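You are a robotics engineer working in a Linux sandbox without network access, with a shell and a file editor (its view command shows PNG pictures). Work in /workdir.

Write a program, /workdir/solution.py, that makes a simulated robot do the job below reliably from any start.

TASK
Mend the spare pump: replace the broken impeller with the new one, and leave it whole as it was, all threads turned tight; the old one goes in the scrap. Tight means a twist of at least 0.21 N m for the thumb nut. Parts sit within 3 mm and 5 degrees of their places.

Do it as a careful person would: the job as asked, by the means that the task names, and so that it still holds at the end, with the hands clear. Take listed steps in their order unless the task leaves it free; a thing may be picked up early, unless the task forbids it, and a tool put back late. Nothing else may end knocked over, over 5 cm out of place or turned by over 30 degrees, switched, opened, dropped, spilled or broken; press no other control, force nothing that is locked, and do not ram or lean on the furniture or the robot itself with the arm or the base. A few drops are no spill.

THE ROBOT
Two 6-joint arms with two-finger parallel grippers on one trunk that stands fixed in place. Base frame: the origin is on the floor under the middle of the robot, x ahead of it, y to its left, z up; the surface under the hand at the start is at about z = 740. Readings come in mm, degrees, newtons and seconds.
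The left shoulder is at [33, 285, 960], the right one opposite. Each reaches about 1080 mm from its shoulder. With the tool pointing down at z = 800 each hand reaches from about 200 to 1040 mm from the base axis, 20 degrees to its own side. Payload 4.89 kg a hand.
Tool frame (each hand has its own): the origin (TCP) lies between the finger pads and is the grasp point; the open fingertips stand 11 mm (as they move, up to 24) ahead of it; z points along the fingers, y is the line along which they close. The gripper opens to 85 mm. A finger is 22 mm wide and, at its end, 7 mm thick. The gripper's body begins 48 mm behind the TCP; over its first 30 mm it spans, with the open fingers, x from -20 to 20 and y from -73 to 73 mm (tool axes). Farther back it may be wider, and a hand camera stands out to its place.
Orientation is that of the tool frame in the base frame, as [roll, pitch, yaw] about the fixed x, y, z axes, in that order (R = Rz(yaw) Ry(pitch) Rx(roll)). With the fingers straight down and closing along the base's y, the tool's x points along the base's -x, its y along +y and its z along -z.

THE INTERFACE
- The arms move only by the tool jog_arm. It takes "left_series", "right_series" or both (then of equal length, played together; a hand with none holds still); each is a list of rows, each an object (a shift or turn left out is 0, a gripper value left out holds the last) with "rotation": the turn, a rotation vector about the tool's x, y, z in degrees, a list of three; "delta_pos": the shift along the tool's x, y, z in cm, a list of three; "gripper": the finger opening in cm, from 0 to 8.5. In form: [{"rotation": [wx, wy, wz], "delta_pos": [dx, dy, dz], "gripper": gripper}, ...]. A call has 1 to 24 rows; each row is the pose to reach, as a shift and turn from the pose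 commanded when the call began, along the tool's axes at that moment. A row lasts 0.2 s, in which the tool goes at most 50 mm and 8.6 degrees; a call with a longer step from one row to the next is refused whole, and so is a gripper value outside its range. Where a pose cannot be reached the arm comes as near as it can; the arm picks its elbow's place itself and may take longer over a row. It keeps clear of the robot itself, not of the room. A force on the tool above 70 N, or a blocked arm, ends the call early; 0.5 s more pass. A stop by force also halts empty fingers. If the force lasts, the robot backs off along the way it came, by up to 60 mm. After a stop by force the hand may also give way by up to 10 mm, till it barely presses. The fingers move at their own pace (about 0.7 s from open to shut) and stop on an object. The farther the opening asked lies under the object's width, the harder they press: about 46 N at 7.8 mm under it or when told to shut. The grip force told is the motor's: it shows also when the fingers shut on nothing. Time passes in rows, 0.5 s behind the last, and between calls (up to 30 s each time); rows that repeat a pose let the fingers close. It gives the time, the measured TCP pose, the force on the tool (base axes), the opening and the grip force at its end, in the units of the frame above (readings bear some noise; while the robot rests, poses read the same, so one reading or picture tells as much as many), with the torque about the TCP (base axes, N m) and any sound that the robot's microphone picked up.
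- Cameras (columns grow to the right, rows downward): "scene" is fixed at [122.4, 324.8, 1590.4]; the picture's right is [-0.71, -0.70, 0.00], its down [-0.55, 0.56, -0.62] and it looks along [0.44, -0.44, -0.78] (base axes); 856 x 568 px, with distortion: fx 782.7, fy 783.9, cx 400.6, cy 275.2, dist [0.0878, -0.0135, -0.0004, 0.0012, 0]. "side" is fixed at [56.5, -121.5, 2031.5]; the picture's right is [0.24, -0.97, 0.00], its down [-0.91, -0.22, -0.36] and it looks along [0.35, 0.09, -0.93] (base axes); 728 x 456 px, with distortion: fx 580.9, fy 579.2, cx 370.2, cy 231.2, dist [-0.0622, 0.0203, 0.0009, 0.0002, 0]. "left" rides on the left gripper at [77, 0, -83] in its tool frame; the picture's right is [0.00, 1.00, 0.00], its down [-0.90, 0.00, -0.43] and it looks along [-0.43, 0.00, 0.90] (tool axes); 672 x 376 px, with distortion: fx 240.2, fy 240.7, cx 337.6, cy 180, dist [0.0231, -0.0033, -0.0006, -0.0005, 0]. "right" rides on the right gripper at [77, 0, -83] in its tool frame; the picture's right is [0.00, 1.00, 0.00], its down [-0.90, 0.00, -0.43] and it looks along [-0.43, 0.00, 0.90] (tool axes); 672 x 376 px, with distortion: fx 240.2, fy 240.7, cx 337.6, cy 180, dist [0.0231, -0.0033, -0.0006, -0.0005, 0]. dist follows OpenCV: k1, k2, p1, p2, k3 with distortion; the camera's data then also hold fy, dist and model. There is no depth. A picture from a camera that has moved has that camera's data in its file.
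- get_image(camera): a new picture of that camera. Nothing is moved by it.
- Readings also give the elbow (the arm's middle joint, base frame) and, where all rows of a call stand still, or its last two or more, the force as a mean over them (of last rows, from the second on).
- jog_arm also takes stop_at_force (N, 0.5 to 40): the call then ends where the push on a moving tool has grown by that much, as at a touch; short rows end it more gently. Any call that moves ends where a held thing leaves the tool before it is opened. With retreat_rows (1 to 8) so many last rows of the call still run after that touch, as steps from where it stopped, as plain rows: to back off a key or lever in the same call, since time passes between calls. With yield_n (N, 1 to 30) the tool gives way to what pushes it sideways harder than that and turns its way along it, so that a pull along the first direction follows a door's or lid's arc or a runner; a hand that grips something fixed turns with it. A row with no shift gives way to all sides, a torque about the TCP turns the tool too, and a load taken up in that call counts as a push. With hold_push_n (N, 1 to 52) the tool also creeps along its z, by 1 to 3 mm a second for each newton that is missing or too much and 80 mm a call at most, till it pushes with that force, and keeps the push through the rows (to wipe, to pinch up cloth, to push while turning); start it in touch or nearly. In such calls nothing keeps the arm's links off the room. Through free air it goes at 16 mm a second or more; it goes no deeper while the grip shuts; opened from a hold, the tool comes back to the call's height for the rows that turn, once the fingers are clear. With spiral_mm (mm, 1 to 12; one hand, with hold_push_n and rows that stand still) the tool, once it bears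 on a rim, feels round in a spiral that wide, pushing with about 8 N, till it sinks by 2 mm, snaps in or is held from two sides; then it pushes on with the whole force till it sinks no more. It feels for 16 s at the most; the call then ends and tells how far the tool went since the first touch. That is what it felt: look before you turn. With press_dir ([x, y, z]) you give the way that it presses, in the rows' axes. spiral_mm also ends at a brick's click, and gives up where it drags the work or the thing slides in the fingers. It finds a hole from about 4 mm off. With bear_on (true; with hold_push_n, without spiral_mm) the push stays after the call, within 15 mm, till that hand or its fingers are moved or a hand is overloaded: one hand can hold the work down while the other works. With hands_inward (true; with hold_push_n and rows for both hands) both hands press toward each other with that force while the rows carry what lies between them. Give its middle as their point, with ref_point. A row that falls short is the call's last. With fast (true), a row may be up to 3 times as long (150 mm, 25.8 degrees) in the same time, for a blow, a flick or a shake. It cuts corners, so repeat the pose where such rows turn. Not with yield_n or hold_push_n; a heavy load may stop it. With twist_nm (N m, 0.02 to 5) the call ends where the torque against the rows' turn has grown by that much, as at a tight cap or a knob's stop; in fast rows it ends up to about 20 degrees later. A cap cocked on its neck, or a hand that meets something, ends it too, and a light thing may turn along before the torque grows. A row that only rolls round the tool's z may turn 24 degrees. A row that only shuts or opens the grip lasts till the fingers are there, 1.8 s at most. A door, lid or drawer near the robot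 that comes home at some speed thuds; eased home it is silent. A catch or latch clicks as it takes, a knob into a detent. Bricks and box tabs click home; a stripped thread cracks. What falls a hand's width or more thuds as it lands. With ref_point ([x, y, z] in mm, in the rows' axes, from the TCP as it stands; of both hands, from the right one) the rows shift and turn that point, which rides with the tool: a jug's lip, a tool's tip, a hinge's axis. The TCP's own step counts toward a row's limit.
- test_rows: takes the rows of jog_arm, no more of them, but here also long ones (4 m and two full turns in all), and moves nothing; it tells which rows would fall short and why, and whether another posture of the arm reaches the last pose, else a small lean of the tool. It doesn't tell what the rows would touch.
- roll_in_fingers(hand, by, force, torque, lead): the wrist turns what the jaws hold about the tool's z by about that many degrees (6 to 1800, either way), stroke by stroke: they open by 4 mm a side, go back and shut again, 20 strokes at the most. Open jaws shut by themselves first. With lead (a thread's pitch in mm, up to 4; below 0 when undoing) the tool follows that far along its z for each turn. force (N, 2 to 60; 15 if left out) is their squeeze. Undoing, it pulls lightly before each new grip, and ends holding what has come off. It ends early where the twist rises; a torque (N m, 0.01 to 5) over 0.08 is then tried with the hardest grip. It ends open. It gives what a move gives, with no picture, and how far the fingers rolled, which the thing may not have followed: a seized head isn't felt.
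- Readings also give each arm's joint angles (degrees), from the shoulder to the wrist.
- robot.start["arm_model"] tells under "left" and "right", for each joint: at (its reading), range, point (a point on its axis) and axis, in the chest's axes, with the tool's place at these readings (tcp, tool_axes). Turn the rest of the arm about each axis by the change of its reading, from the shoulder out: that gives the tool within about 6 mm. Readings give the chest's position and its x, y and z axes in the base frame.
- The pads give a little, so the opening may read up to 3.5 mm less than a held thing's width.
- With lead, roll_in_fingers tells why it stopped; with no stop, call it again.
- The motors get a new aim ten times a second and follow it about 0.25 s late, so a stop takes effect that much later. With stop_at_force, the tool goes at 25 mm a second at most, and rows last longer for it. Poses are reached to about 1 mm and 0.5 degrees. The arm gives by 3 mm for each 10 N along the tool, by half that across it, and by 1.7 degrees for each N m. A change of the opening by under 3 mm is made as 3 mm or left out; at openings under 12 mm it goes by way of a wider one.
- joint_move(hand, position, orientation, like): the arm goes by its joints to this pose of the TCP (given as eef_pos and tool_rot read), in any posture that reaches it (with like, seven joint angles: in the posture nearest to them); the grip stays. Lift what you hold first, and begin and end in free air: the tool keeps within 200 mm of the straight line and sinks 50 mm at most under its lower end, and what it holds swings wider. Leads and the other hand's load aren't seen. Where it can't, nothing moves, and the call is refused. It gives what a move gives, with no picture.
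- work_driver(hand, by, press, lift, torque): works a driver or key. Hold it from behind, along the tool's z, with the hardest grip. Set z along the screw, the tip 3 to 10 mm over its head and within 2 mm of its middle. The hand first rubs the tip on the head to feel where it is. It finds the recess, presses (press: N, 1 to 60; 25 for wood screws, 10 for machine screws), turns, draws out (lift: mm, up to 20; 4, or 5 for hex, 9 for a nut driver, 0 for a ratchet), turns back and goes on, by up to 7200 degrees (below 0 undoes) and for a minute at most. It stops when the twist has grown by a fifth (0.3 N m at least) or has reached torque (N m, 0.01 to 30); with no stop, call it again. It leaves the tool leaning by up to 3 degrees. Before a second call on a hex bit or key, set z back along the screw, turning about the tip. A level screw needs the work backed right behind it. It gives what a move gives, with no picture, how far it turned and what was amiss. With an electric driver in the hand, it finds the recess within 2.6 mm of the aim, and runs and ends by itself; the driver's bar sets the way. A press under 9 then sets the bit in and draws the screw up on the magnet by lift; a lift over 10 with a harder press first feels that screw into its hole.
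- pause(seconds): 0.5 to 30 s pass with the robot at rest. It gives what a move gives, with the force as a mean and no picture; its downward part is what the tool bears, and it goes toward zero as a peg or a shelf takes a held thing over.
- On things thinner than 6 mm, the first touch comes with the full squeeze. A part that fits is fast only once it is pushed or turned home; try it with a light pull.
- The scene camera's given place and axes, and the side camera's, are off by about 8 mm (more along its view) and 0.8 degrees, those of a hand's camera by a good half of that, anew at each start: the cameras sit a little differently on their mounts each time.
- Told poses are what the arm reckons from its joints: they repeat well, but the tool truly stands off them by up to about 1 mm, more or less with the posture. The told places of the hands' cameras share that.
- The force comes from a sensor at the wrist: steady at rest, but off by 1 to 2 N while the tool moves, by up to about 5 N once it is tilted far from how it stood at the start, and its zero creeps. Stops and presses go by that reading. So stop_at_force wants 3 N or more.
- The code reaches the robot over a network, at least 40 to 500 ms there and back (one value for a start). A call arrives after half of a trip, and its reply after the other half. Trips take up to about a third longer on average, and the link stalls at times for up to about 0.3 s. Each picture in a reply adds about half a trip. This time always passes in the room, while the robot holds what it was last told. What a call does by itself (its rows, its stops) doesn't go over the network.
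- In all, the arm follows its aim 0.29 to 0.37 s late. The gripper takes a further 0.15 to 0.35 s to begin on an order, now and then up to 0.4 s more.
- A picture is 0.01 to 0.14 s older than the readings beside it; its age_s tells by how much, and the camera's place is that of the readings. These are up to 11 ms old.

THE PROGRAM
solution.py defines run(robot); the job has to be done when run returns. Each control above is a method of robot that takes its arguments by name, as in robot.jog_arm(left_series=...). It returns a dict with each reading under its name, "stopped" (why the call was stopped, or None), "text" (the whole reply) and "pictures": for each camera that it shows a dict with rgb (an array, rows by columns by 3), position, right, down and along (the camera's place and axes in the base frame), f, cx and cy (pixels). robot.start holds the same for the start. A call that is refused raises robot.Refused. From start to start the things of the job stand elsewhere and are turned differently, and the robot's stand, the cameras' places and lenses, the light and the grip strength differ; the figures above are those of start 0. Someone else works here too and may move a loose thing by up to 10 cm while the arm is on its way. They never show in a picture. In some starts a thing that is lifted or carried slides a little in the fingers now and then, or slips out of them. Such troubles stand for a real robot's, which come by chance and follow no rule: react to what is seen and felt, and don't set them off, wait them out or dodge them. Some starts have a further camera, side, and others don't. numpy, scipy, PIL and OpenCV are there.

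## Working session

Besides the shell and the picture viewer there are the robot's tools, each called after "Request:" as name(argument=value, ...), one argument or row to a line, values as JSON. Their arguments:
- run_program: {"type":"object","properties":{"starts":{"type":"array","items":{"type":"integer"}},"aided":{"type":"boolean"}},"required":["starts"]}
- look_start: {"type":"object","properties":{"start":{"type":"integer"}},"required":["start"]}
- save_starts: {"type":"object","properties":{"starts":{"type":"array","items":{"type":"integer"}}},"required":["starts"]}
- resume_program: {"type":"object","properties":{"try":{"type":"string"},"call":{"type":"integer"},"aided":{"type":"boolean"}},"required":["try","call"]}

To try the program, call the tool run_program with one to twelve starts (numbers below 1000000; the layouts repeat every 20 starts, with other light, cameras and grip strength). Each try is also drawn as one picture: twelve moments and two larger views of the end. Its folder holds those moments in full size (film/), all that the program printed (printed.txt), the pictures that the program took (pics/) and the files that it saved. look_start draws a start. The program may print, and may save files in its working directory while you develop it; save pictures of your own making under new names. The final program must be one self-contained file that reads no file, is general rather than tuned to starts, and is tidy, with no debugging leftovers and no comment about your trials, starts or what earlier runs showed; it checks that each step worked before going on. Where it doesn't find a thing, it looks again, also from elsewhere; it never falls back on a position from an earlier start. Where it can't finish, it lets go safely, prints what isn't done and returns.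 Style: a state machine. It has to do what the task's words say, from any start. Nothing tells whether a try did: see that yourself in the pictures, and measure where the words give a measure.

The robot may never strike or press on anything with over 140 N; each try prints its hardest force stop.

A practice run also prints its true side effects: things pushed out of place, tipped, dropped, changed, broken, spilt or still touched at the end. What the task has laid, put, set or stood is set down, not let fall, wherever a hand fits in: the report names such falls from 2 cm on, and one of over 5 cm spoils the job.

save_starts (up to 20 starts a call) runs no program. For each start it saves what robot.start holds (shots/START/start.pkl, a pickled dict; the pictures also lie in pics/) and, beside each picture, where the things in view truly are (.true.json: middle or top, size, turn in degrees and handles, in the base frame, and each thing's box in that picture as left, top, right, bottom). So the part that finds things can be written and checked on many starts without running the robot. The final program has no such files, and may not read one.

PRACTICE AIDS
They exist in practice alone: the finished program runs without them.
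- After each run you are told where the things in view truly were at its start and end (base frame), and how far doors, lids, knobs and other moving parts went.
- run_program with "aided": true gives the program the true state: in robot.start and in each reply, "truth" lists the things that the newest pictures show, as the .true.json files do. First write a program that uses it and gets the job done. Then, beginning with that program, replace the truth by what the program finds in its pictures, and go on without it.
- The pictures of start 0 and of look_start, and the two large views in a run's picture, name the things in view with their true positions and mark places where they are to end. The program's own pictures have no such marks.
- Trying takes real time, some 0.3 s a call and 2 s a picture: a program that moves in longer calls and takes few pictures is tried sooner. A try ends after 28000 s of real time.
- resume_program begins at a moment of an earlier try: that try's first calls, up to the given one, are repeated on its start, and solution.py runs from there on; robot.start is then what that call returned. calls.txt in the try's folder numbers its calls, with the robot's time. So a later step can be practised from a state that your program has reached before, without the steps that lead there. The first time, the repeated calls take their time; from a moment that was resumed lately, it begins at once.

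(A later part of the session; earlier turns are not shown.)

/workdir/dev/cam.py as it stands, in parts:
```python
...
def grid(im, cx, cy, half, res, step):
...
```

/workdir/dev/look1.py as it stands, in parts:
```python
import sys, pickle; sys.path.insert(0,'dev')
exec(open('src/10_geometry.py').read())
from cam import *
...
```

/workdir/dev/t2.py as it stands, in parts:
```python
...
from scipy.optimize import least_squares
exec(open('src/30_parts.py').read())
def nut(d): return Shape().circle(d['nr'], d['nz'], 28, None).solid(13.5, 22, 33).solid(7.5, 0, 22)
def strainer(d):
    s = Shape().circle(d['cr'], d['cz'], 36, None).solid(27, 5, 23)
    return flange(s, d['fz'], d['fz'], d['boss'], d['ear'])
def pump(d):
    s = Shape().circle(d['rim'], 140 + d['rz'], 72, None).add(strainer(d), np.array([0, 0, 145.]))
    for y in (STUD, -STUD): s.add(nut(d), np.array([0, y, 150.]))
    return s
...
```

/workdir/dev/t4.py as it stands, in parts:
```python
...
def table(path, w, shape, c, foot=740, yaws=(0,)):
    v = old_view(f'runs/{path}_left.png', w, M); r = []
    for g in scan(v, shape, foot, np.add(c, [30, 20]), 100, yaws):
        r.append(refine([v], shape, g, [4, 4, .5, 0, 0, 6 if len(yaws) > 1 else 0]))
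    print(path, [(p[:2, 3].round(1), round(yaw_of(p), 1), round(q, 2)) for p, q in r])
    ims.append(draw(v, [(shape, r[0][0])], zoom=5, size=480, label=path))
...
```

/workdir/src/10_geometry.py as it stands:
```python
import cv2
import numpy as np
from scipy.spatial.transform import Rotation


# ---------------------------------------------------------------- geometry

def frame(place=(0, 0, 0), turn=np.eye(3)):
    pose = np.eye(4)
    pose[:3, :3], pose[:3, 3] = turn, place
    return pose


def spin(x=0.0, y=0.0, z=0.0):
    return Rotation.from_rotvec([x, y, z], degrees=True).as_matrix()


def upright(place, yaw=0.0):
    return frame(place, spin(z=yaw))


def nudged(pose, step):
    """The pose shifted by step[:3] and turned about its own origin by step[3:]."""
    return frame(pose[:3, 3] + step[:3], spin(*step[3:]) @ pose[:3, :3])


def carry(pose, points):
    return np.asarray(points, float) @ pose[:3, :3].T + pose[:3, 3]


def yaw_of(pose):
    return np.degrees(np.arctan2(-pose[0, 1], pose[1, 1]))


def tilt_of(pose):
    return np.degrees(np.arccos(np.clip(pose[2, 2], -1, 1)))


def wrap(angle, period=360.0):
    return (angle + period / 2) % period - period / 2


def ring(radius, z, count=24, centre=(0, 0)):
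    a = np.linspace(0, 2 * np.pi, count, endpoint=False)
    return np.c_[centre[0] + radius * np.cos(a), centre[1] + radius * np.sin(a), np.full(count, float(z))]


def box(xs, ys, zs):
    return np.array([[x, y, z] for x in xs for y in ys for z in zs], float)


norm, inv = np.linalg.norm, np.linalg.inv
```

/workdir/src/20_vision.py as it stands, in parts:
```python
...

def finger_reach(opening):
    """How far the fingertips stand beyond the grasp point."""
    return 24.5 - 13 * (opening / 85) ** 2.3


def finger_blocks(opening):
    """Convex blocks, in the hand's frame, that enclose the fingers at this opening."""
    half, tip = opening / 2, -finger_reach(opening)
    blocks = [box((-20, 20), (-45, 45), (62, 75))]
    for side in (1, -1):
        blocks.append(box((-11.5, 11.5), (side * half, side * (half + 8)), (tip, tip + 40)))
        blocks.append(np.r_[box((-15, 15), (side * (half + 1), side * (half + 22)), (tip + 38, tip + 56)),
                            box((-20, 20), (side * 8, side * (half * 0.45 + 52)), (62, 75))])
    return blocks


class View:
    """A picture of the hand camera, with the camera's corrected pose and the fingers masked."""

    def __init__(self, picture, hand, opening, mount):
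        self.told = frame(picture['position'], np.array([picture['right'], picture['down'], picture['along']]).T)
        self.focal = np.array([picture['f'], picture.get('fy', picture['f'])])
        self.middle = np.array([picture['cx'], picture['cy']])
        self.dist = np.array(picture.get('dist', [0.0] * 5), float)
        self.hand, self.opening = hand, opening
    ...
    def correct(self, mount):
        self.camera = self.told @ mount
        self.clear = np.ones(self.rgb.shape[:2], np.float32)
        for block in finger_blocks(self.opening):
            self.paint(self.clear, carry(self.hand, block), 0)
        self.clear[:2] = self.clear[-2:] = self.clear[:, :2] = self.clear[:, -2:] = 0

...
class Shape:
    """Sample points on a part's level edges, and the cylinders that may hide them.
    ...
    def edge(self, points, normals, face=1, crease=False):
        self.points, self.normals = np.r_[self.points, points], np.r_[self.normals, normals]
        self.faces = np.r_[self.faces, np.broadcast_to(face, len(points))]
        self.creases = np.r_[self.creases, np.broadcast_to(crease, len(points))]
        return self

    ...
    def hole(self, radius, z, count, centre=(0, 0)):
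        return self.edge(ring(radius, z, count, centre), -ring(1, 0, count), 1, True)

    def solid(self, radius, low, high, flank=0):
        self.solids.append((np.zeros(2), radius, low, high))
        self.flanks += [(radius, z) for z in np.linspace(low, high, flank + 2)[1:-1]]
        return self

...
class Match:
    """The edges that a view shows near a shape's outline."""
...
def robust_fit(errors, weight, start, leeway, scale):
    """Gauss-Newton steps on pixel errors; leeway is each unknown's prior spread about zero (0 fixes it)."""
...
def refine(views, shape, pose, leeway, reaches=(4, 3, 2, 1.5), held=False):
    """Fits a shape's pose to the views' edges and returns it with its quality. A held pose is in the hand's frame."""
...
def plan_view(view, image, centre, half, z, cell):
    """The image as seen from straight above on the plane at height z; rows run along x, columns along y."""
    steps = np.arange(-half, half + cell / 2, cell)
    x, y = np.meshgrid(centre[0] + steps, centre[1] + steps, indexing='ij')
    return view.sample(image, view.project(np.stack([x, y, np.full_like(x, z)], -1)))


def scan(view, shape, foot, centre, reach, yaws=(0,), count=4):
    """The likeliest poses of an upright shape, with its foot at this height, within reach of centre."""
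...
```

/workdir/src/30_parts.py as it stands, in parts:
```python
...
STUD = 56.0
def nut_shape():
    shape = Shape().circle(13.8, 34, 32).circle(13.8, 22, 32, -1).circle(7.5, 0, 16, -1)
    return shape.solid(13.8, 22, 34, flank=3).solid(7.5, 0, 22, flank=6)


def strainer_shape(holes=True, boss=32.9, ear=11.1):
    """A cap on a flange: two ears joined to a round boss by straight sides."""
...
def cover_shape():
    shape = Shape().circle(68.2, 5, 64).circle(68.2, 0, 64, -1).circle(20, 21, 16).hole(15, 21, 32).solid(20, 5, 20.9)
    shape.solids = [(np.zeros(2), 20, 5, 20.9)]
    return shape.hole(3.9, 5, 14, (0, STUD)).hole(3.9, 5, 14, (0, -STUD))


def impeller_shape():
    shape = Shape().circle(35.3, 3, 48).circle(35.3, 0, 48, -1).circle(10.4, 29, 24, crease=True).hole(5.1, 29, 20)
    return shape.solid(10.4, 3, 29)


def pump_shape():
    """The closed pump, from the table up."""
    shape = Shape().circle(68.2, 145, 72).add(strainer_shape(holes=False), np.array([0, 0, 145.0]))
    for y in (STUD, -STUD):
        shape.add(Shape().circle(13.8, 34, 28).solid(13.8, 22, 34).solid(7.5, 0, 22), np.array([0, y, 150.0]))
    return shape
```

View /workdir/v/a.png

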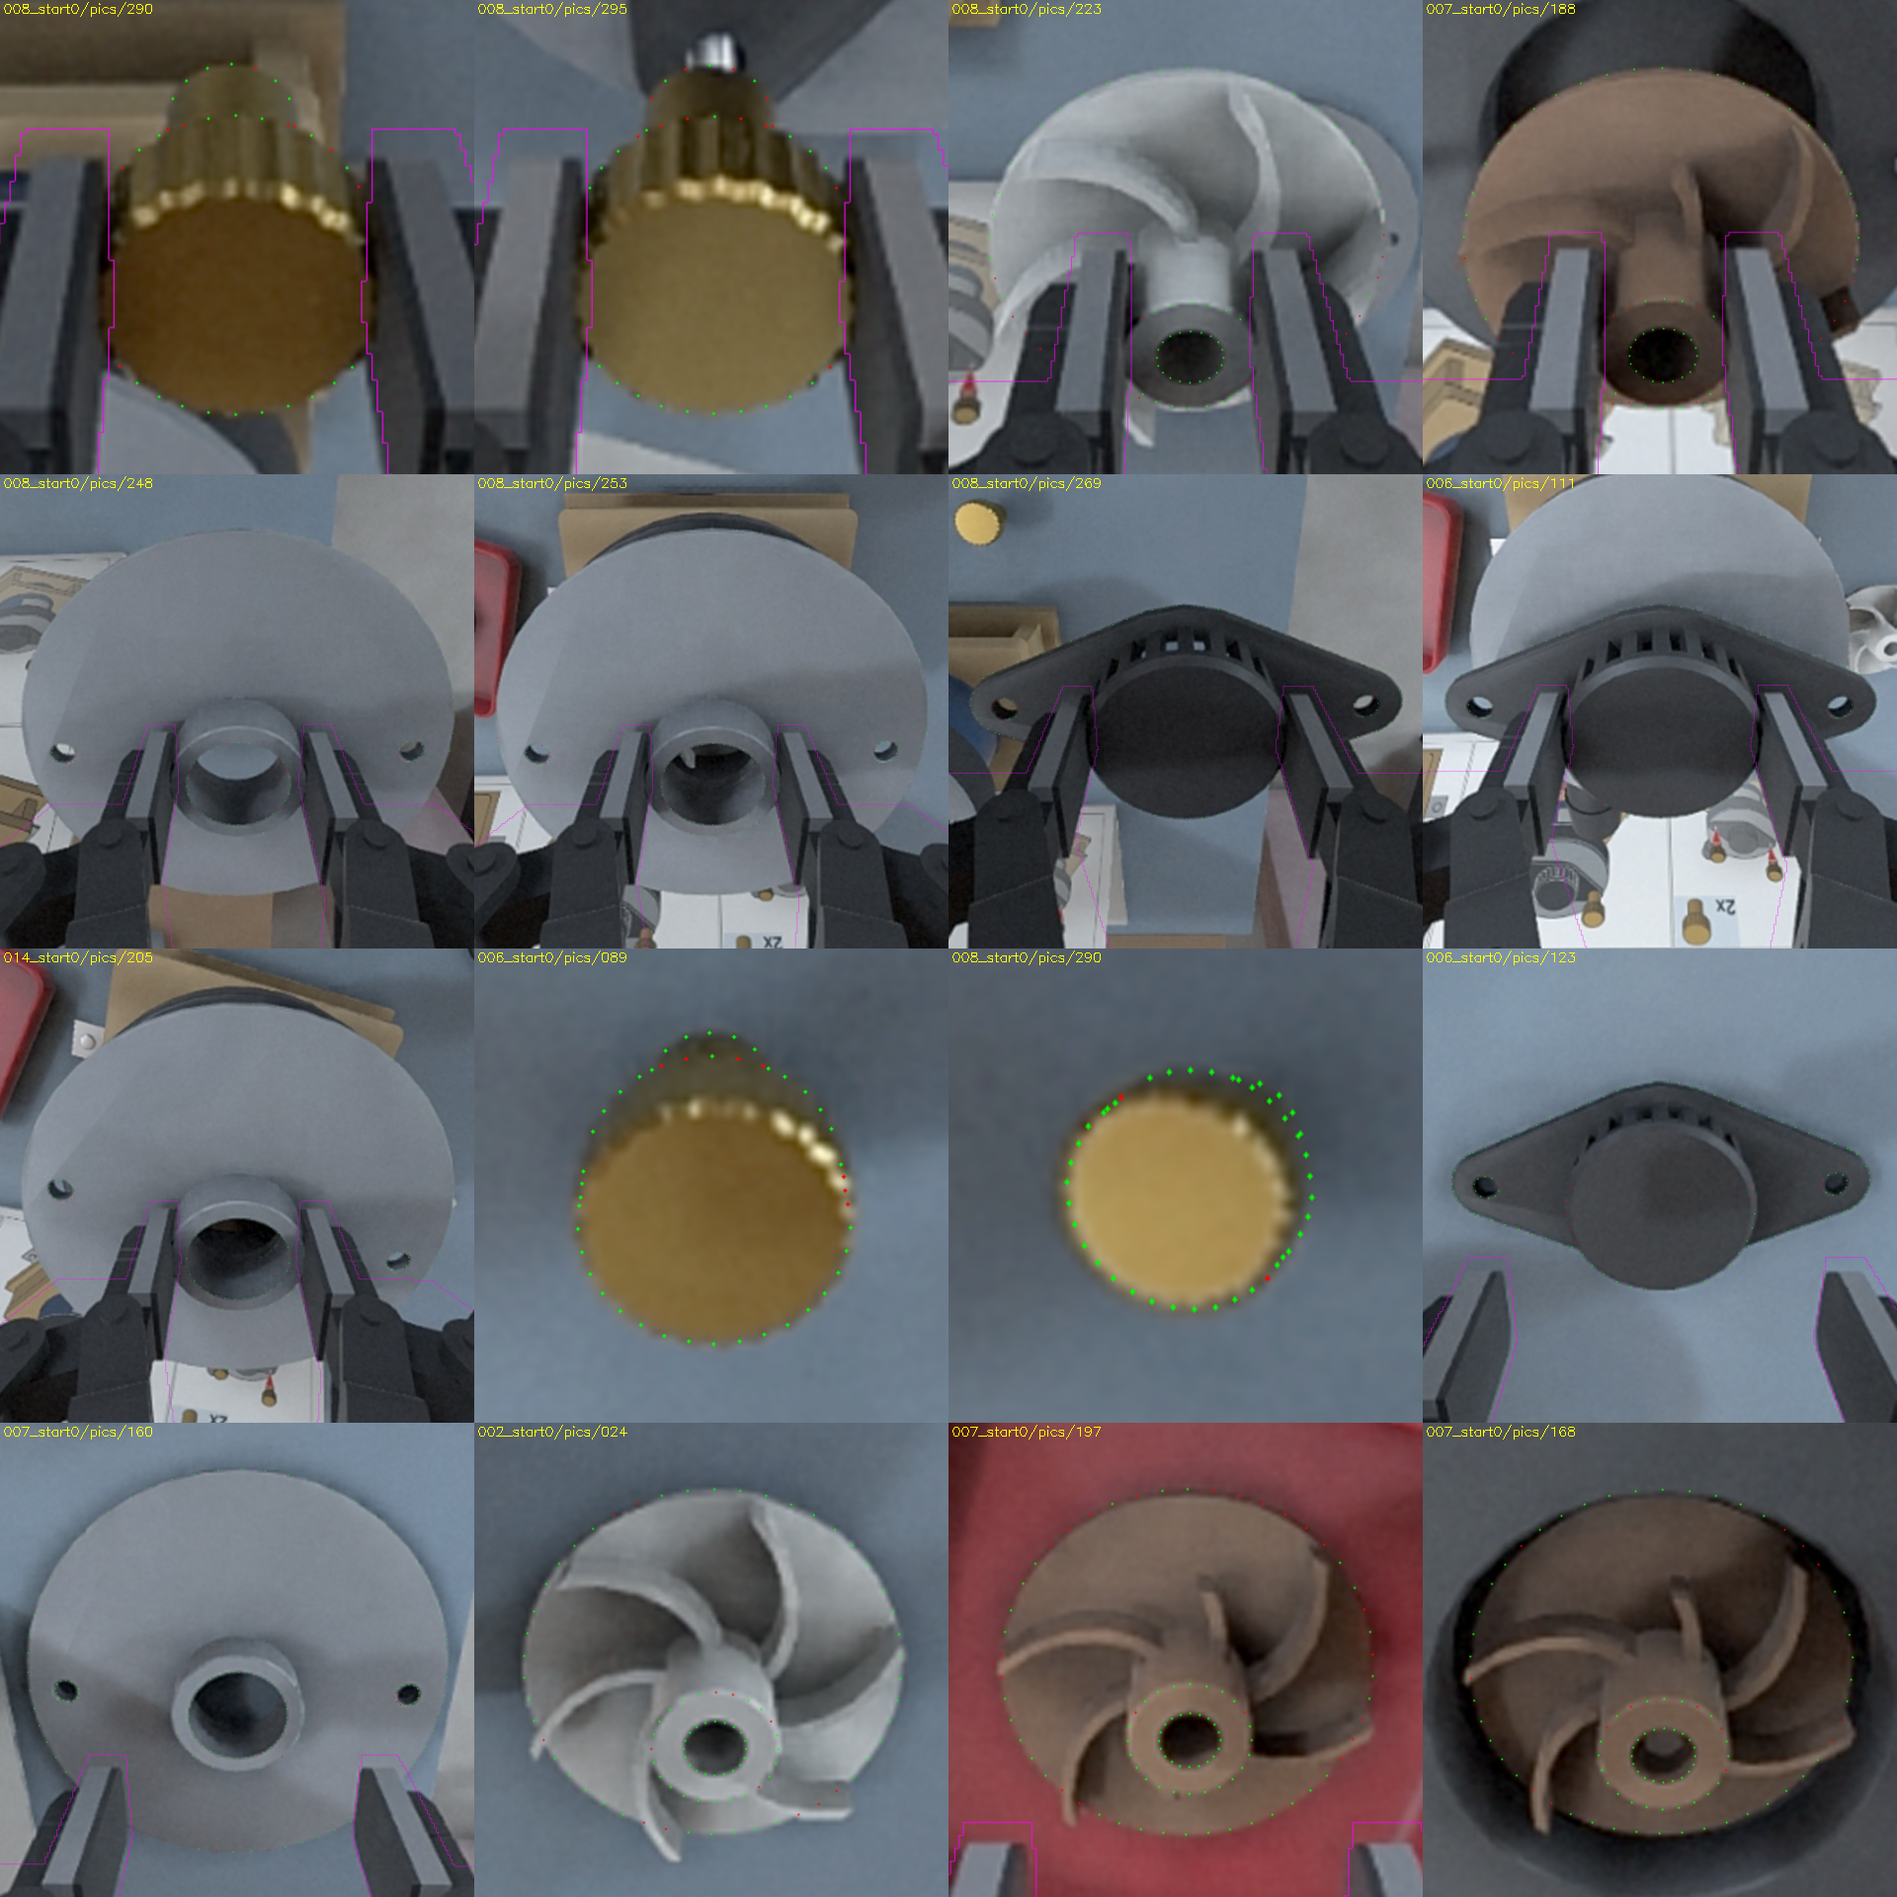

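```bash
cd /workdir; python3 - <<'EOF'
s=open('src/20_vision.py').read()
a=s.index('def finger_reach'); b=s.index('class View:')
s=s[:a]+'''def finger_reach(opening):
    """How far the fingertips stand beyond the grasp point."""
    return 23.5 - 12.5 * (opening / 85) ** 2.3


def finger_blocks(opening):
    """Convex blocks, in the hand's frame, that enclose the fingers at this opening."""
    half, tip = opening / 2, -finger_reach(opening)
    blocks = [box((-20, 20), (-45, 45), (62, 75))]
    for side in (1, -1):
        blocks.append(box((-11.5, 11.5), (side * (half + 0.5), side * (half + 8)), (tip + 0.5, tip + 40)))
        blocks.append(np.r_[box((-8, 8), (side * (half + 5), side * (half + 14)), (tip + 4,)),
                            box((-10, 10), (side * (half + 5), side * (half + 21)), (tip + 40,))])
        blocks.append(np.r_[box((-15, 15), (side * (half + 1), side * (half + 22)), (tip + 38, tip + 56)),
                            box((-20, 20), (side * 8, side * (half * 0.45 + 52)), (62, 75))])
    return blocks


'''+s[b:]
open('src/20_vision.py','w').write(s)
s=open('src/30_parts.py').read()
s=s.replace('''.hole(15, 21, 32).solid(20, 5, 20.9)
    shape.solids = [(np.zeros(2), 20, 5, 20.9)]
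''','''.hole(15, 21, 32).solid(20, 5, 21)
''')
s+='''

def tray_shape():
    shape = Shape()
    for turn in (spin(z=90 * k) for k in range(4)):
        side = np.c_[np.full(14, 60.0), np.linspace(-46, 46, 14), np.zeros(14)] @ turn.T
        normals = np.tile(turn[:, 0], (14, 1))
        shape.edge(side + [0, 0, 25], normals).edge(side, normals, -1)
    return shape


@dataclass
class Kind:
    """What the program knows of a sort of part. Heights count from its foot."""
    shape: Shape
    footprint: tuple            # circles (y, radius) that cover it
    height: float
    grip: float = 0.0           # where the grasp point goes
    width: float = 0.0          # between the pads
    opening: float = 0.0        # to get the fingers round it
    seat: float = 0.0           # its foot above the table, when it is in the pump
    entry: float = 0.0          # above its seat, where it first meets studs or shaft
    period: float = 0.0         # its symmetry in yaw; 0 if it is round
    holds: tuple = ()           # the hand's yaw against its own, best first; any if empty

    @property
    def radius(self):
        return max(abs(y) + r for y, r in self.footprint)

    @property
    def yaws(self):
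        return np.arange(0, self.period, 5) if self.period else (0,)


NUT = Kind(nut_shape(), ((0, 14),), 34, 43.5, 27.5, 40, 150, 9)
STRAINER = Kind(strainer_shape(), ((0, 33), (30, 22), (-30, 22), (56, 11), (-56, 11)), 24, 31, 56, 70, 145, 14, 180,
                (0, 20, -20, 40, -40, 65, -65, 90))
COVER = Kind(cover_shape(), ((0, 68),), 21, 30, 38, 55, 140, 19, 180, (22.5, -22.5, 67.5, -67.5))  # the neck has flats
IMPELLER = Kind(impeller_shape(), ((0, 35),), 29, 38, 19.7, 34, 122, 24)
TRAY = Kind(tray_shape(), ((0, 80),), 25, period=90)
PUMP = Kind(pump_shape(), ((0, 72),), 184, period=180)
TRAY_FLOOR = 4.0


@dataclass(eq=False)
class Part:
    name: str
    kind: Kind
    pose: np.ndarray            # where it was last seen
    seat: np.ndarray = None     # where it belongs in the pump
    where: str = 'seat'         # seat, hand, table, scrap or lost
'''
open('src/30_parts.py','w').write(s)
s=open('src/10_geometry.py').read()
s=s.replace("import cv2\n","from dataclasses import dataclass\n\nimport cv2\n",1)
s=s.replace('''def carry(pose''','''def raised(pose, height):
    return frame(pose[:3, 3] + [0, 0, height], pose[:3, :3])


def apart(a, b):
    """The level distance between two poses."""
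    return float(norm(a[:2, 3] - b[:2, 3]))


def carry(pose''')
open('src/10_geometry.py','w').write(s)
EOF
cat > src/40_hand.py <<'EOF'


# ---------------------------------------------------------------- the hand

class Trouble(Exception):
    """A step that did not work."""


class Slipped(Trouble):
    """The held part has left the fingers."""


class Hand:
    """One arm. Its poses have z pointing up the hand and y along the fingers' closing line, so that a hand
    that points straight down is `upright`. The arm sticks a little round its aim, so moves count from the aim."""

    FLIP = frame(turn=np.diag([-1.0, 1.0, -1.0]))

    def __init__(self, robot, side):
        self.robot, self.side = robot, side
        self.held_width = None
        self.read(robot.start)
        self.aim, self.yaw = self.pose, yaw_of(self.pose)

    def read(self, reply):
        side = self.side
        turn = Rotation.from_euler('xyz', reply[side + '_tool_rot'], degrees=True).as_matrix()
        self.pose = frame(reply[side + '_eef_pos'], turn) @ self.FLIP
        self.force = np.array(reply[side + '_wrist_force'], float)
        self.twist = float(reply[side + '_torque'][2])
        self.opening = float(reply[side + '_grip_width'])
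        self.stopped = reply.get('stopped') or ''

    def set_aim(self, pose, near):
        self.aim, self.yaw = pose, near + wrap(yaw_of(pose) - near)

    def send(self, rows, end, yaw, **options):
        """Plays rows that end at this pose and yaw. True if they ran to their end."""
        start, start_yaw = self.aim, self.yaw
        try:
            reply = self.robot.jog_arm(**{self.side + '_series': rows}, **options)
        except self.robot.Refused as refusal:
            raise Trouble(f'a move was refused: {refusal}')
        self.read(reply)
        if 'on the row' in self.stopped:
            line = end[:3, 3] - start[:3, 3]
            share = (self.pose[:3, 3] - start[:3, 3]) @ line / max(line @ line, 1e-9)
            self.set_aim(self.between(start, start_yaw, end, yaw, share), start_yaw + share * (yaw - start_yaw))
        elif self.stopped or 'hold_push_n' in options:
            self.set_aim(self.pose, (start_yaw + yaw) / 2)
        else:
            self.set_aim(end, yaw)
        if self.held_width and ('left the tool' in self.stopped or self.opening < self.held_width - 6):
            self.held_width = None
            raise Slipped('the part left the fingers')
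        return not self.stopped

    @staticmethod
    def lean(pose, yaw):
        return Rotation.from_matrix(spin(z=-yaw) @ pose[:3, :3]).as_rotvec(degrees=True)

    def between(self, a, a_yaw, b, b_yaw, share):
        lean = (1 - share) * self.lean(a, a_yaw) + share * self.lean(b, b_yaw)
        return frame(a[:3, 3] + share * (b[:3, 3] - a[:3, 3]), spin(z=a_yaw + share * (b_yaw - a_yaw)) @ spin(*lean))

    def row(self, pose, opening=None):
        step = inv(self.aim @ self.FLIP) @ pose @ self.FLIP
        row = {'delta_pos': (step[:3, 3] / 10).tolist(),
               'rotation': Rotation.from_matrix(step[:3, :3]).as_rotvec(degrees=True).tolist()}
        return row if opening is None else {**row, 'gripper': opening / 10}

    def yaw_range(self, place):
        """The yaws that the left wrist can take up here."""
        bearing = np.degrees(np.arctan2(SHOULDER[1] - place[1], place[0] - SHOULDER[0]))
        return -166 - bearing, 166 - bearing

    def move(self, goal, step=40.0, opening=None, rest=0, yaw=None, **options):
        """Moves in a straight line by this much a row. True if nothing stopped it."""
        if yaw is None:
            low, high = self.yaw_range(goal[:3, 3])
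            yaws = self.yaw + wrap(yaw_of(goal) - self.yaw) + np.array([0, 360, -360])
            yaw = yaws[np.argmin(np.maximum(np.maximum(low - yaws, yaws - high), 0))]
        while True:
            turn = np.hypot(yaw - self.yaw, norm(self.lean(goal, yaw) - self.lean(self.aim, self.yaw)))
            needed = max(1, int(np.ceil(max(norm(goal[:3, 3] - self.aim[:3, 3]) / step, turn / 8))))
            count = min(needed, 21)
            poses = [self.between(self.aim, self.yaw, goal, yaw, (i + 1) / needed) for i in range(count)]
            poses += poses[-1:] * (rest if count == needed else 0)
            if not self.send([self.row(pose, opening) for pose in poses], poses[-1],
                             self.yaw + count / needed * (yaw - self.yaw), **options):
                return False
            if count == needed:
                return True

    def go(self, goal, step=40.0, opening=None, yaw=None):
        """Moves through free air and checks that the hand got there."""
        for _ in range(3):
            if not self.move(goal, step, opening, 1, yaw):
                raise Trouble(f'the hand was stopped on its way: {self.stopped}')
            off = np.r_[self.pose[:3, 3] - self.aim[:3, 3],
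                        Rotation.from_matrix(self.pose[:3, :3] @ self.aim[:3, :3].T).as_rotvec(degrees=True)]
            there = norm(off[:3]) < 2 and norm(off[3:]) < 1.5
            self.set_aim(nudged(self.aim, off * (0.3 if there else 1)), self.yaw)
            if there:
                return
        raise Trouble('the hand cannot reach its goal')

    def feel(self, goal, step=2.0, force=4.0):
        """Moves gently until something is touched. True if it was."""
        return not self.move(goal, step, rest=1, stop_at_force=force)

    def roll(self, yaw, opening=None, then_rise=0.0, rest=1, **options):
        """Sets the fingers, rolls the upright hand about its own axis, and then rises."""
        turn = yaw - self.yaw
        count = max(1, int(np.ceil(abs(turn) / 23.5)))
        rows = [] if opening is None else [{'gripper': opening / 10}]
        rows += [{'rotation': [0, 0, -turn * (i + 1) / count]} for i in range(count)]
        rows += [{'rotation': [0, 0, -turn], 'delta_pos': [0, 0, -then_rise / 10]}] * rest
        return self.send(rows, self.aim @ upright([0, 0, then_rise], turn), yaw, **options)

    def set_fingers(self, opening):
        self.held_width = None
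        self.send([{'gripper': opening / 10}], self.aim, self.yaw)
EOF
cat > src/50_table.py <<'EOF'


# ---------------------------------------------------------------- room on the table

def chroma(rgb):
    logs = np.log(np.asarray(rgb, np.float32) + 4)
    return np.stack([logs[..., 0] - logs[..., 2], logs[..., 1] - (logs[..., 0] + logs[..., 2]) / 2], -1)


class TableMap:
    """Where the table round the pump is bare, judged by the colour that prevails on its near side."""

    HALF, CELL = 400.0, 4.0

    def __init__(self, views, pump):
        self.centre = pump[:3, 3]
        steps = np.arange(-self.HALF, self.HALF + 1, self.CELL)
        x, y = np.meshgrid(steps, steps, indexing='ij')
        self.places = np.dstack([x, y]) + self.centre[:2]
        near = (x < 40) & (np.hypot(x, y) > 120) & (np.hypot(x, y) < 200)
        bare = np.zeros(x.shape, bool)
        for view in views:
            seen = plan_view(view, view.clear, self.centre, self.HALF, self.centre[2], self.CELL) > 0.99
            top = plan_view(view, cv2.blur(view.rgb, (3, 3)), self.centre, self.HALF, self.centre[2], self.CELL)
            self.colour = np.median(top[near & seen], 0)
            shade = top.sum(2) / self.colour.sum()
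            bare |= seen & (norm(chroma(top) - chroma(self.colour), axis=2) < 0.14) & (shade > 0.4) & (shade < 1.9)
        bare = cv2.medianBlur(bare.astype(np.uint8), 3)
        labels = cv2.connectedComponents(bare, connectivity=4)[1]
        self.bare = labels == np.bincount(labels[near & (bare > 0)], minlength=2).argmax()
        self.room = self.distances(self.bare)
        self.headroom = self.distances(self.bare | (x < 110))

    def distances(self, free):
        return cv2.distanceTransform(np.pad(free, 1).astype(np.uint8), cv2.DIST_L2, 5)[1:-1, 1:-1] * self.CELL

    def at(self, grid, places):
        cells = np.round((places[..., :2] - self.centre[:2] + self.HALF) / self.CELL).astype(int)
        cells = np.clip(cells, 0, len(grid) - 1)
        return grid[cells[..., 0], cells[..., 1]]


def hand_balls(opening):
    """Balls (x, y, z, radius) that fill the hand, its camera and the wrist."""
    half = opening / 2
    balls = [(0, 0, 95, 46), (0, 0, 140, 46), (0, 0, 190, 46), (-82, 0, 92, 26), (-55, 0, 110, 22)]
    for side in (1, -1):
        balls += [(0, side * (half + 2), 9 - finger_reach(opening), 9), (0, side * (half + 8), 15, 14),
                  (0, side * (38 + 0.17 * opening), 55, 22)]
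    return np.array(balls, float)


def columns_of(kind, pose):
    """Columns (x, y, top, radius) that cover a thing."""
    return [(*carry(pose, [0, y, kind.height]), radius) for y, radius in kind.footprint]


def pump_columns(pump):
    """Columns that cover the pump with its stand, the stand's brackets and the outlet."""
    columns = [(x, y, 62, 25) for x in (-42, 0, 42) for y in (-62, -21, 21, 62)]
    columns += [(0, 96, 12, 15), (0, -96, 12, 15), (75, -25, 140, 18), (95, -25, 140, 18)]
    return columns_of(PUMP, pump) + [(*carry(pump, column[:3]), column[3]) for column in columns]


def gaps(centres, radii, columns):
    """The least gap between balls (along the last axis but one of centres) and columns."""
    columns = np.array(columns)
    level = norm(centres[..., None, :2] - columns[:, :2], axis=-1) - columns[:, 3]
    above = centres[..., None, 2] - columns[:, 2]
    gap = np.where((level > 0) & (above > 0), np.hypot(level, above), np.maximum(level, above))
    return (gap.min(-1) - radii).min(-1)
EOF
cat > src/60_job.py <<'EOF'


# ---------------------------------------------------------------- the job

class Mender:
    """The state machine. Each state is a method that returns the next one."""

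    def __init__(self, robot):
        self.robot = robot
        self.hand, self.idle = Hand(robot, 'left'), Hand(robot, 'right')
        self.mount = np.eye(4)
        self.pump = self.table = self.tray = None
        self.parts, self.jobs = [], []
        self.part = self.goal = self.hold = self.spot = None
        self.setbacks = 0

    def run(self):
        state = self.find_pump
        while state:
            try:
                state = state()
            except Trouble as trouble:
                state = self.recover(trouble)

    # ------------------------------------------------------------ seeing

    def look(self):
        picture = self.robot.get_image(camera='left')['pictures']['left']
        return View(picture, self.hand.pose, self.hand.opening, self.mount)

    def look_from(self, x, y, height, yaw=0.0, pitch=0.0):
        """A picture from this place, counted from the pump's foot."""
        self.travel(frame(self.pump[:3, 3] + [x, y, height], spin(z=yaw) @ spin(y=-pitch)))
        return self.look()

    def has_colour(self, part, view, pose):
        """Whether the thing at this pose has the part's colour, against that of the table."""
        probes = {id(NUT): ring(7, 34), id(STRAINER): ring(15, 24), id(COVER): ring(40, 5),
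                  id(IMPELLER): ring(22, 8), id(TRAY): ring(47, TRAY_FLOOR)}[id(part.kind)]
        colour = view.colour(carry(pose, probes))
        warm, green = chroma(colour) - chroma(self.table.colour)
        if part.kind is NUT:
            return warm > 0.5 and green > 0
        if part.kind is TRAY:
            return warm > 0.6 and green < -0.2
        if part.kind is IMPELLER:
            return (warm > 0.7) == (part is self.old)
        return warm < 0.7

    def sight(self, part, view, centre, reach, foot=None):
        """The part's pose if this view shows it standing upright near centre, or None."""
        kind, found = part.kind, []
        foot = self.pump[2, 3] if foot is None else foot
        for guess in scan(view, kind.shape, foot, centre, reach, kind.yaws):
            pose, quality = refine([view], kind.shape, guess, (4, 4, 0.5, 0, 0, 6 if kind.period else 0))
            taken = any(other is not part and other.kind is kind and other.where != 'hand'
                        and norm(other.pose[:3, 3] - pose[:3, 3]) < 10 for other in self.parts)
            if quality > 0.45 and not taken and self.has_colour(part, view, pose):
                found.append((quality, pose))
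        if not found:
            return None
        pose = max(found, key=lambda item: item[0])[1]
        yaw = yaw_of(part.pose) + (wrap(yaw_of(pose) - yaw_of(part.pose), kind.period) if kind.period else 0)
        return upright(pose[:3, 3], yaw)

    def search(self, part):
        """Looks for a thing on the table, first where it was and then all round the pump."""
        x, y = part.pose[:2, 3] - self.pump[:2, 3]
        looks = [(x + 40, y, 250, 140)] + [(x, y, 330, 260) for x, y in
                                           ((-40, 170), (-70, 0), (-20, -180), (120, 170), (100, -180), (130, 0))]
        for x, y, height, reach in looks:
            view = self.look_from(x, y, height)
            pose = self.sight(part, view, self.pump[:2, 3] + [x - 40, y], reach)
            if pose is not None:
                part.pose = pose
                return True
        return False

    def gauge(self):
        """Measures how the part lies in the fingers."""
        kind, view = self.part.kind, self.look()
        leeway = (3, 1, 3, 1, 3, 6 if kind.period else 0)
        best = refine([view], kind.shape, self.hold, leeway, held=True)
        for step in [(x, 0, z, 0, pitch, yaw) for x, z in ((0, 0), (0, -4), (3, 0), (-3, 0)) for pitch in (0, 9, -9)
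                     for yaw in ((0, 8, -8) if kind.period else (0,))][1:]:
            other = refine([view], kind.shape, nudged(self.hold, np.array(step, float)), leeway, held=True)
            if other[1] > best[1] + 0.03:
                best = other
        if best[1] < 0.35:
            return False
        self.hold = best[0]
        return True

    def height_off_seat(self, part):
        """How far above its seat the part is seen to lie, or None if it is not seen there."""
        view = self.look()
        fits = [refine([view], part.kind.shape, raised(part.seat, z), (1, 1, 4, 0, 0, 1 if part.kind.period else 0))
                for z in np.arange(0, part.kind.entry + 2, 4)]
        pose, quality = max(fits, key=lambda fit: fit[1])
        return pose[2, 3] - part.seat[2, 3] if quality > 0.35 and apart(pose, part.seat) < 3 else None

    # ------------------------------------------------------------ planning and moving

    def obstacles(self, but):
        things = [self.tray] + [part for part in self.parts if part.where == 'table']
        return pump_columns(self.pump) + [c for thing in things if thing is not but for c in columns_of(thing.kind, thing.pose)]

    def hand_room(self, pose, opening, columns, shifts=np.zeros((1, 3))):
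        """The gap round the hand at this pose, for each shift of it."""
        balls = hand_balls(opening)
        centres = carry(pose, balls[:, :3]) + shifts[:, None]
        unknown = (self.table.at(self.table.headroom, centres) - balls[:, 3]).min(-1)
        return np.minimum(gaps(centres, balls[:, 3], columns), np.maximum(unknown, -10) / 3 + 9)

    def best_hand(self, poses, opening, but):
        """Of these hand poses, each with its cost, the one that has room and keeps the camera on the near side."""
        columns, (low, high) = self.obstacles(but), self.hand.yaw_range(poses[0][0][:3, 3])

        def merit(item):
            pose, cost = item
            yaw = yaw_of(pose)
            reachable = low < yaw < high or low < yaw - 360 < high
            return min(self.hand_room(pose, opening, columns)[0], 18) - 0.04 * abs(yaw) - cost - 100 * (not reachable)
        return max(poses, key=merit)[0]

    def grasp_pose(self, part):
        kind = part.kind
        place = part.pose[:3, 3] + [0, 0, kind.grip]
        if part.where == 'seat':
            return upright(place, yaw_of(self.pump) + (kind.holds[0] if kind.holds else 0))
        if kind.holds:
            poses = [(upright(place, yaw_of(part.pose) + hold + half), 0.1 * abs(hold))
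                     for hold in kind.holds for half in (0, 180)]
        else:
            poses = [(upright(place, yaw), 0) for yaw in range(-180, 180, 15)]
        return self.best_hand(poses, kind.opening, part)

    def map_table(self):
        self.table = TableMap([self.look_from(-70, -20, 340), self.look_from(-70, 170, 340)], self.pump)

    def choose_spot(self):
        """A free spot for the part in hand that leaves room for the larger ones still to be laid out."""
        waiting = [part for part, goal in self.jobs if goal == 'table']
        columns = self.obstacles(self.part)
        places = self.table.places[::2, ::2][self.table.room[::2, ::2] > 20]
        places = np.c_[places, np.full(len(places), self.pump[2, 3])]
        places = places[(norm(places[:, :2], axis=1) > 265) & (apart_from(places, self.pump) < 300)]
        for part in sorted(waiting, key=lambda part: (-part.kind.radius, part is not self.part)):
            kind, turn = part.kind, upright([0, 0, 0], yaw_of(self.pump))
            circles = np.array(kind.footprint, float)
            centres = places[:, None] + carry(turn, np.outer(circles[:, 0], [0, 1, 0]))
            radii = np.maximum(circles[:, 1], 28 if kind is NUT else 0)
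            free = (self.table.at(self.table.room, centres) - radii).min(-1)
            free = np.minimum(free, gaps(centres, radii, [(x, y, 2000, r) for x, y, _, r in columns]))
            hand = upright([0, 0, kind.grip], yaw_of(self.pump) + (kind.holds[0] if kind.holds else 0))
            room = self.hand_room(hand, kind.opening, columns, places)
            offset = places - self.pump[:3, 3]
            merit = np.minimum(free, 28) + np.minimum(room, 18) - 0.04 * norm(offset, axis=1)
            merit -= 0.2 * np.maximum(offset[:, 0] - 30, 0) + 0.3 * np.maximum(-offset[:, 1] - 90, 0)
            merit -= 100 * ((free < 2) | (room < 4))
            if not len(merit) or merit.max() < -50:
                if part is self.part:
                    raise Trouble(f'there is no room for the {part.name}')
                continue
            spot = upright(places[merit.argmax()], yaw_of(self.pump))
            if part is self.part:
                return spot
            columns += columns_of(kind, spot)

    def safe_height(self):
        return self.pump[2, 3] + PUMP.height + (15 + self.part.kind.grip if self.hold is not None else 45)

    def travel(self, goal, opening=None, yaw=None):
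        """Goes up, across and down to a pose."""
        hand, step = self.hand, 45 if self.hold is None else 30
        level = self.safe_height()
        if apart(hand.aim, goal) > 10 or abs(wrap(yaw_of(goal) - hand.yaw)) > 15:
            if hand.aim[2, 3] < level - 2:
                hand.go(raised(hand.aim, level - hand.aim[2, 3]), step)
            if goal[2, 3] < level:
                hand.go(raised(goal, level - goal[2, 3]), step, opening, yaw)
        hand.go(goal, step, opening, yaw)

    def let_go(self):
        hand = self.hand
        hand.set_fingers(self.part.kind.opening)
        self.hold = None
        hand.go(raised(hand.aim, 32), 11)

    def carried(self):
        """The held part's pose."""
        return self.hand.pose @ self.hold

    def level_hold(self):
        """The hold, without a tilt so small that it is likely an error of measure."""
        return self.hold if tilt_of(self.hold) > 3.5 else upright(self.hold[:3, 3], yaw_of(self.hold))

    # ------------------------------------------------------------ states: getting ready

    def find_pump(self):
        self.idle.go(upright([380, -520, max(self.idle.aim[2, 3], 1120)]))
        for x, y in ((470, 20), (470, 220), (670, 20), (380, -150), (670, 220)):
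            self.hand.go(upright([x, y, TABLE + 420]), opening=85)
            view = self.look()
            fits = [refine([view], PUMP.shape, guess, (5, 5, 6, 0, 0, 5), (5, 4, 3, 2, 1.5))
                    for guess in scan(view, PUMP.shape, TABLE, (x, y), 170, PUMP.yaws)]
            pose, quality = max(fits, key=lambda fit: fit[1])
            if quality > 0.45:
                self.pump = upright([*pose[:2, 3], TABLE], wrap(yaw_of(pose), 180))
                return self.calibrate
        raise Trouble('the pump is not to be seen')

    def calibrate(self):
        """Finds the pump's pose and the camera's seat on the hand together, from views all round the pump."""
        views, poses = [], []
        for place in ((0, 0, 330, 0), (-60, 0, 240, 0, 25), (0, 0, 245, 85), (0, 0, 245, -160), (0, 0, 245, -80),
                      (0, 0, 245, 0)):
            view = self.look_from(*place)
            guess = scan(view, PUMP.shape, TABLE, self.pump[:2, 3], 30, yaw_of(self.pump) + np.array([0, 3, -3]), 1)[0]
            fits = [refine([view], PUMP.shape, raised(guess, z), (8, 8, 8, 0.5, 0.5, 3), (5, 4, 3, 2, 1.5))
                    for z in (0, 7, -7)]
            pose, quality = max(fits, key=lambda fit: fit[1])
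            if quality > 0.4:
                views.append(view)
                poses.append(pose)
        if len(views) < 4:
            raise Trouble('the pump was not seen well enough')
        self.mount, self.pump = bundle(views, poses, self.pump)
        if min(Match(view, PUMP.shape, self.pump, 2).quality() for view in views) < 0.35:
            raise Trouble('the views of the pump disagree')
        return self.survey

    def survey(self):
        def seated(name, kind, y=0.0):
            seat = self.pump @ frame([0, y, kind.seat])
            return Part(name, kind, seat, seat)
        self.nuts = [seated('left thumb nut', NUT, STUD), seated('right thumb nut', NUT, -STUD)]
        stack = self.nuts + [seated('strainer', STRAINER), seated('cover', COVER)]
        self.old = seated('broken impeller', IMPELLER)
        self.new = Part('new impeller', IMPELLER, upright(self.pump[:3, 3] + [0, 170, 0]), self.old.seat, 'table')
        self.tray = Part('scrap tray', TRAY, upright(self.pump[:3, 3] + [0, -170, 0]), where='table')
        self.parts = stack + [self.old, self.new]
        self.jobs = [(part, 'table') for part in stack] + [(self.old, 'scrap'), (self.new, 'seat')]
        self.jobs += [(part, 'seat') for part in reversed(stack)] + [(nut, 'tight') for nut in reversed(self.nuts)]
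        self.map_table()
        for thing in (self.new, self.tray):
            if not self.search(thing):
                raise Trouble(f'the {thing.name} is not to be seen')
        return self.next_job

    def next_job(self):
        if not self.jobs:
            return self.finish
        self.part, self.goal = self.jobs[0]
        if self.goal == 'tight':
            return self.tighten
        if self.goal == 'table':
            self.map_table()
            self.spot = self.choose_spot()
        return self.grasp if self.part.where == 'seat' else self.locate

    def job_done(self):
        print(f'{self.part.name}: {self.goal}')
        self.jobs.pop(0)
        return self.next_job

    # ------------------------------------------------------------ states: taking a part

    def locate(self):
        """Finds the part on the table and hovers over it until it is seen to lie still."""
        part = self.part
        if not self.search(part):
            raise Trouble(f'the {part.name} is not to be seen')
        part.where = 'table'
        for _ in range(6):
            self.travel(raised(self.grasp_pose(part), 36), part.kind.opening)
            before, seen = part.pose, self.sight(part, self.look(), part.pose[:2, 3], 120)
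            if seen is None:
                raise Trouble(f'the {part.name} is no longer where it was')
            part.pose = seen
            if apart(before, seen) < 3 and abs(wrap(yaw_of(before) - yaw_of(seen))) < 4:
                return self.grasp
        raise Trouble(f'the {part.name} does not lie still')

    def grasp(self):
        hand, part, kind = self.hand, self.part, self.part.kind
        pose = self.grasp_pose(part)
        self.travel(raised(pose, 30), kind.opening)
        if hand.feel(pose, 4, 5) and hand.pose[2, 3] > pose[2, 3] + 2:
            raise Trouble(f'the fingers met something over the {part.name}')
        if part.where == 'seat' and kind is NUT:
            return self.unscrew
        hand.set_fingers(0)
        if abs(hand.opening - kind.width) > 3:
            raise Trouble(f'the fingers did not close on the {part.name}')
        hand.held_width, self.hold = hand.opening, inv(hand.pose) @ part.pose
        return self.lift

    def unscrew(self):
        """Turns the nut stroke by stroke, until a light pull shows that it is off its thread."""
        hand, part = self.hand, self.part
        low, high = self.stroke()
        for _ in range(16):
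            hand.roll(low, NUT.opening)
            slack = hand.force[2]
            hand.roll(high, NUT.width - 8, then_rise=PULL, rest=3)
            if abs(hand.opening - NUT.width) > 3:
                raise Trouble(f'the fingers did not close on the {part.name}')
            if hand.force[2] > slack - 4:
                hand.held_width, self.hold = hand.opening, upright([0, 0, -NUT.grip])
                return self.lift
            hand.move(raised(hand.aim, (high - low) / 360 * PITCH - PULL))
        raise Trouble(f'the {part.name} does not come off')

    def stroke(self):
        low, high = self.hand.yaw_range(self.part.seat[:3, 3])
        return max(low, -165), min(high, 115)

    def lift(self):
        hand, part = self.hand, self.part
        pull = part.kind.entry + 6 if part.where == 'seat' else 12
        part.where = 'hand'
        if not hand.move(raised(hand.aim, pull), 3):
            raise Trouble(f'the {part.name} is stuck')
        return {'table': self.lay_down, 'scrap': self.scrap, 'seat': self.fit}[self.goal]

    # ------------------------------------------------------------ states: putting a part away

    def set_down(self, spot):
        """Stands the held part on this spot."""
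        hand, part, kind = self.hand, self.part, self.part.kind
        self.travel(raised(hand.aim, max(self.safe_height() - hand.aim[2, 3], 0)))
        if kind.period:
            yaw = yaw_of(self.carried())
            spots = [upright(spot[:3, 3], yaw + wrap(yaw_of(spot) - yaw, kind.period))]
        else:
            spots = [upright(spot[:3, 3], yaw) for yaw in range(-180, 180, 15)]
        pose = self.best_hand([(spot @ inv(self.level_hold()), 0) for spot in spots], kind.opening, self.tray)
        spot = pose @ self.level_hold()
        self.travel(raised(pose, 45))
        self.gauge()
        pose = spot @ inv(self.level_hold())
        hand.go(raised(pose, 45))
        if hand.feel(raised(pose, 7), 5, 4):
            raise Trouble(f'something is in the way of the {part.name}')
        if not hand.feel(raised(pose, -8), 1.2, 3):
            raise Trouble(f'nothing bears the {part.name}')
        part.pose = upright([*self.carried()[:2, 3], spot[2, 3]], yaw_of(spot))
        self.let_go()

    def lay_down(self):
        part = self.part
        self.set_down(self.spot)
        part.where = 'table'
        seen = self.sight(part, self.look(), part.pose[:2, 3], 30)
        if seen is not None:
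            part.pose = seen
        return self.job_done

    def scrap(self):
        part, tray = self.part, self.tray
        self.travel(raised(self.hand.aim, max(self.safe_height() - self.hand.aim[2, 3], 0)))
        if not self.search(tray):
            raise Trouble('the scrap tray is not to be seen')
        self.set_down(raised(tray.pose, TRAY_FLOOR))
        part.where = 'scrap'
        self.travel(raised(self.hand.aim, 60))
        view = self.look()
        seen, seen_tray = self.sight(part, view, part.pose[:2, 3], 100, part.pose[2, 3]), self.sight(tray, view, tray.pose[:2, 3], 100)
        if seen is None or seen_tray is None or apart(seen, seen_tray) > 32:
            part.where = 'lost'
            raise Trouble('the broken impeller is not in the tray')
        return self.job_done

    # ------------------------------------------------------------ states: putting a part into the pump

    def seat_pose(self):
        """The hand's pose with the held part in its seat."""
        part, hold = self.part, self.level_hold()
        if not part.kind.period:
            return upright(part.seat[:3, 3], yaw_of(hold) + (self.stroke()[1] if part.kind is NUT else 0)) @ inv(hold)
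        poses = [part.seat @ upright([0, 0, 0], half) @ inv(hold) for half in (0, 180)]
        return min(poses, key=lambda pose: abs(yaw_of(pose)))

    def fit(self):
        hand, part, kind = self.hand, self.part, self.part.kind
        self.travel(raised(self.seat_pose(), kind.entry + 16))
        for x, y in ((0, 0), (0, 0), (0.9, 0), (-0.9, 0), (0, 0.9), (0, -0.9), (1.8, 0), (-1.8, 0)):
            if not self.gauge():
                raise Trouble(f'the {part.name} is not seen in the fingers')
            pose = nudged(self.seat_pose(), np.array([x, y, 0, 0, 0, 0]))
            hand.go(raised(pose, kind.entry + 5), 8)
            if self.enter(pose):
                break
            hand.go(raised(hand.aim, pose[2, 3] + kind.entry + 16 - hand.aim[2, 3]), 6)
        else:
            raise Trouble(f'the {part.name} does not go in')
        part.pose = part.seat
        if kind is NUT:
            return self.screw_on
        if kind is IMPELLER:
            return self.press_home
        part.where = 'seat'
        self.let_go()
        return self.check_seat

    def enter(self, pose):
        """Lowers the part onto its studs or shaft. True if it went on."""
        hand, kind = self.hand, self.part.kind
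        if kind is IMPELLER:
            hand.feel(raised(pose, 12), 1.2, 5)
            return self.carried()[2, 3] - self.part.seat[2, 3] < kind.entry - 3.5
        hand.feel(raised(pose, -4), 1.2, 4)
        return self.carried()[2, 3] - self.part.seat[2, 3] < (kind.entry - 1.2 if kind is NUT else 2)

    def press_home(self):
        hand, part = self.hand, self.part
        slack, pose = hand.force[2], self.seat_pose()
        for _ in range(14):
            hand.move(raised(hand.aim, -3), 1.5, rest=2)
            push, left = hand.force[2] - slack, hand.pose[2, 3] - pose[2, 3]
            if push > 46:
                break
        hand.move(raised(hand.aim, max(hand.pose[2, 3] - hand.aim[2, 3], 0)), 4)
        part.where = 'seat'
        self.let_go()
        return self.check_seat

    def check_seat(self):
        self.travel(upright(self.part.seat[:3, 3] + [0, 0, self.part.kind.grip + 32], yaw_of(self.pump)))
        height = self.height_off_seat(self.part)
        if height is None or height > 2:
            self.part.where = 'lost'
            raise Trouble(f'the {self.part.name} is not in its seat')
        return self.job_done

    def screw_on(self):
        """Turns the nut down until it meets the strainer."""
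        hand, part = self.hand, self.part
        low, high = self.stroke()
        hand.move(raised(hand.aim, -1.0))
        hand.held_width, self.hold, part.where = None, None, 'seat'
        for _ in range(16):
            if not hand.roll(low, NUT.width - 8, twist_nm=0.12):
                break
            hand.set_fingers(NUT.opening)
            height = max(hand.aim[2, 3] - (high - low) / 360 * PITCH, part.seat[2, 3] + NUT.grip)
            hand.go(upright([*part.seat[:2, 3], height], hand.yaw))
            hand.roll(high)
        else:
            raise Trouble(f'the {part.name} does not turn home')
        self.let_go()
        return self.check_seat

    def tighten(self):
        hand, part = self.hand, self.part
        low, high = self.stroke()
        pose = upright(part.seat[:3, 3] + [0, 0, NUT.grip], 60)
        self.travel(raised(pose, 30), NUT.opening)
        hand.feel(pose, 4, 5)
        slack, twists = hand.twist, []
        hand.set_fingers(0)
        while hand.yaw > low + 5 and sum(twist > TWIST for twist in twists) < 3:
            hand.roll(hand.yaw - 4, rest=2)
            twists.append(hand.twist - slack)
        self.let_go()
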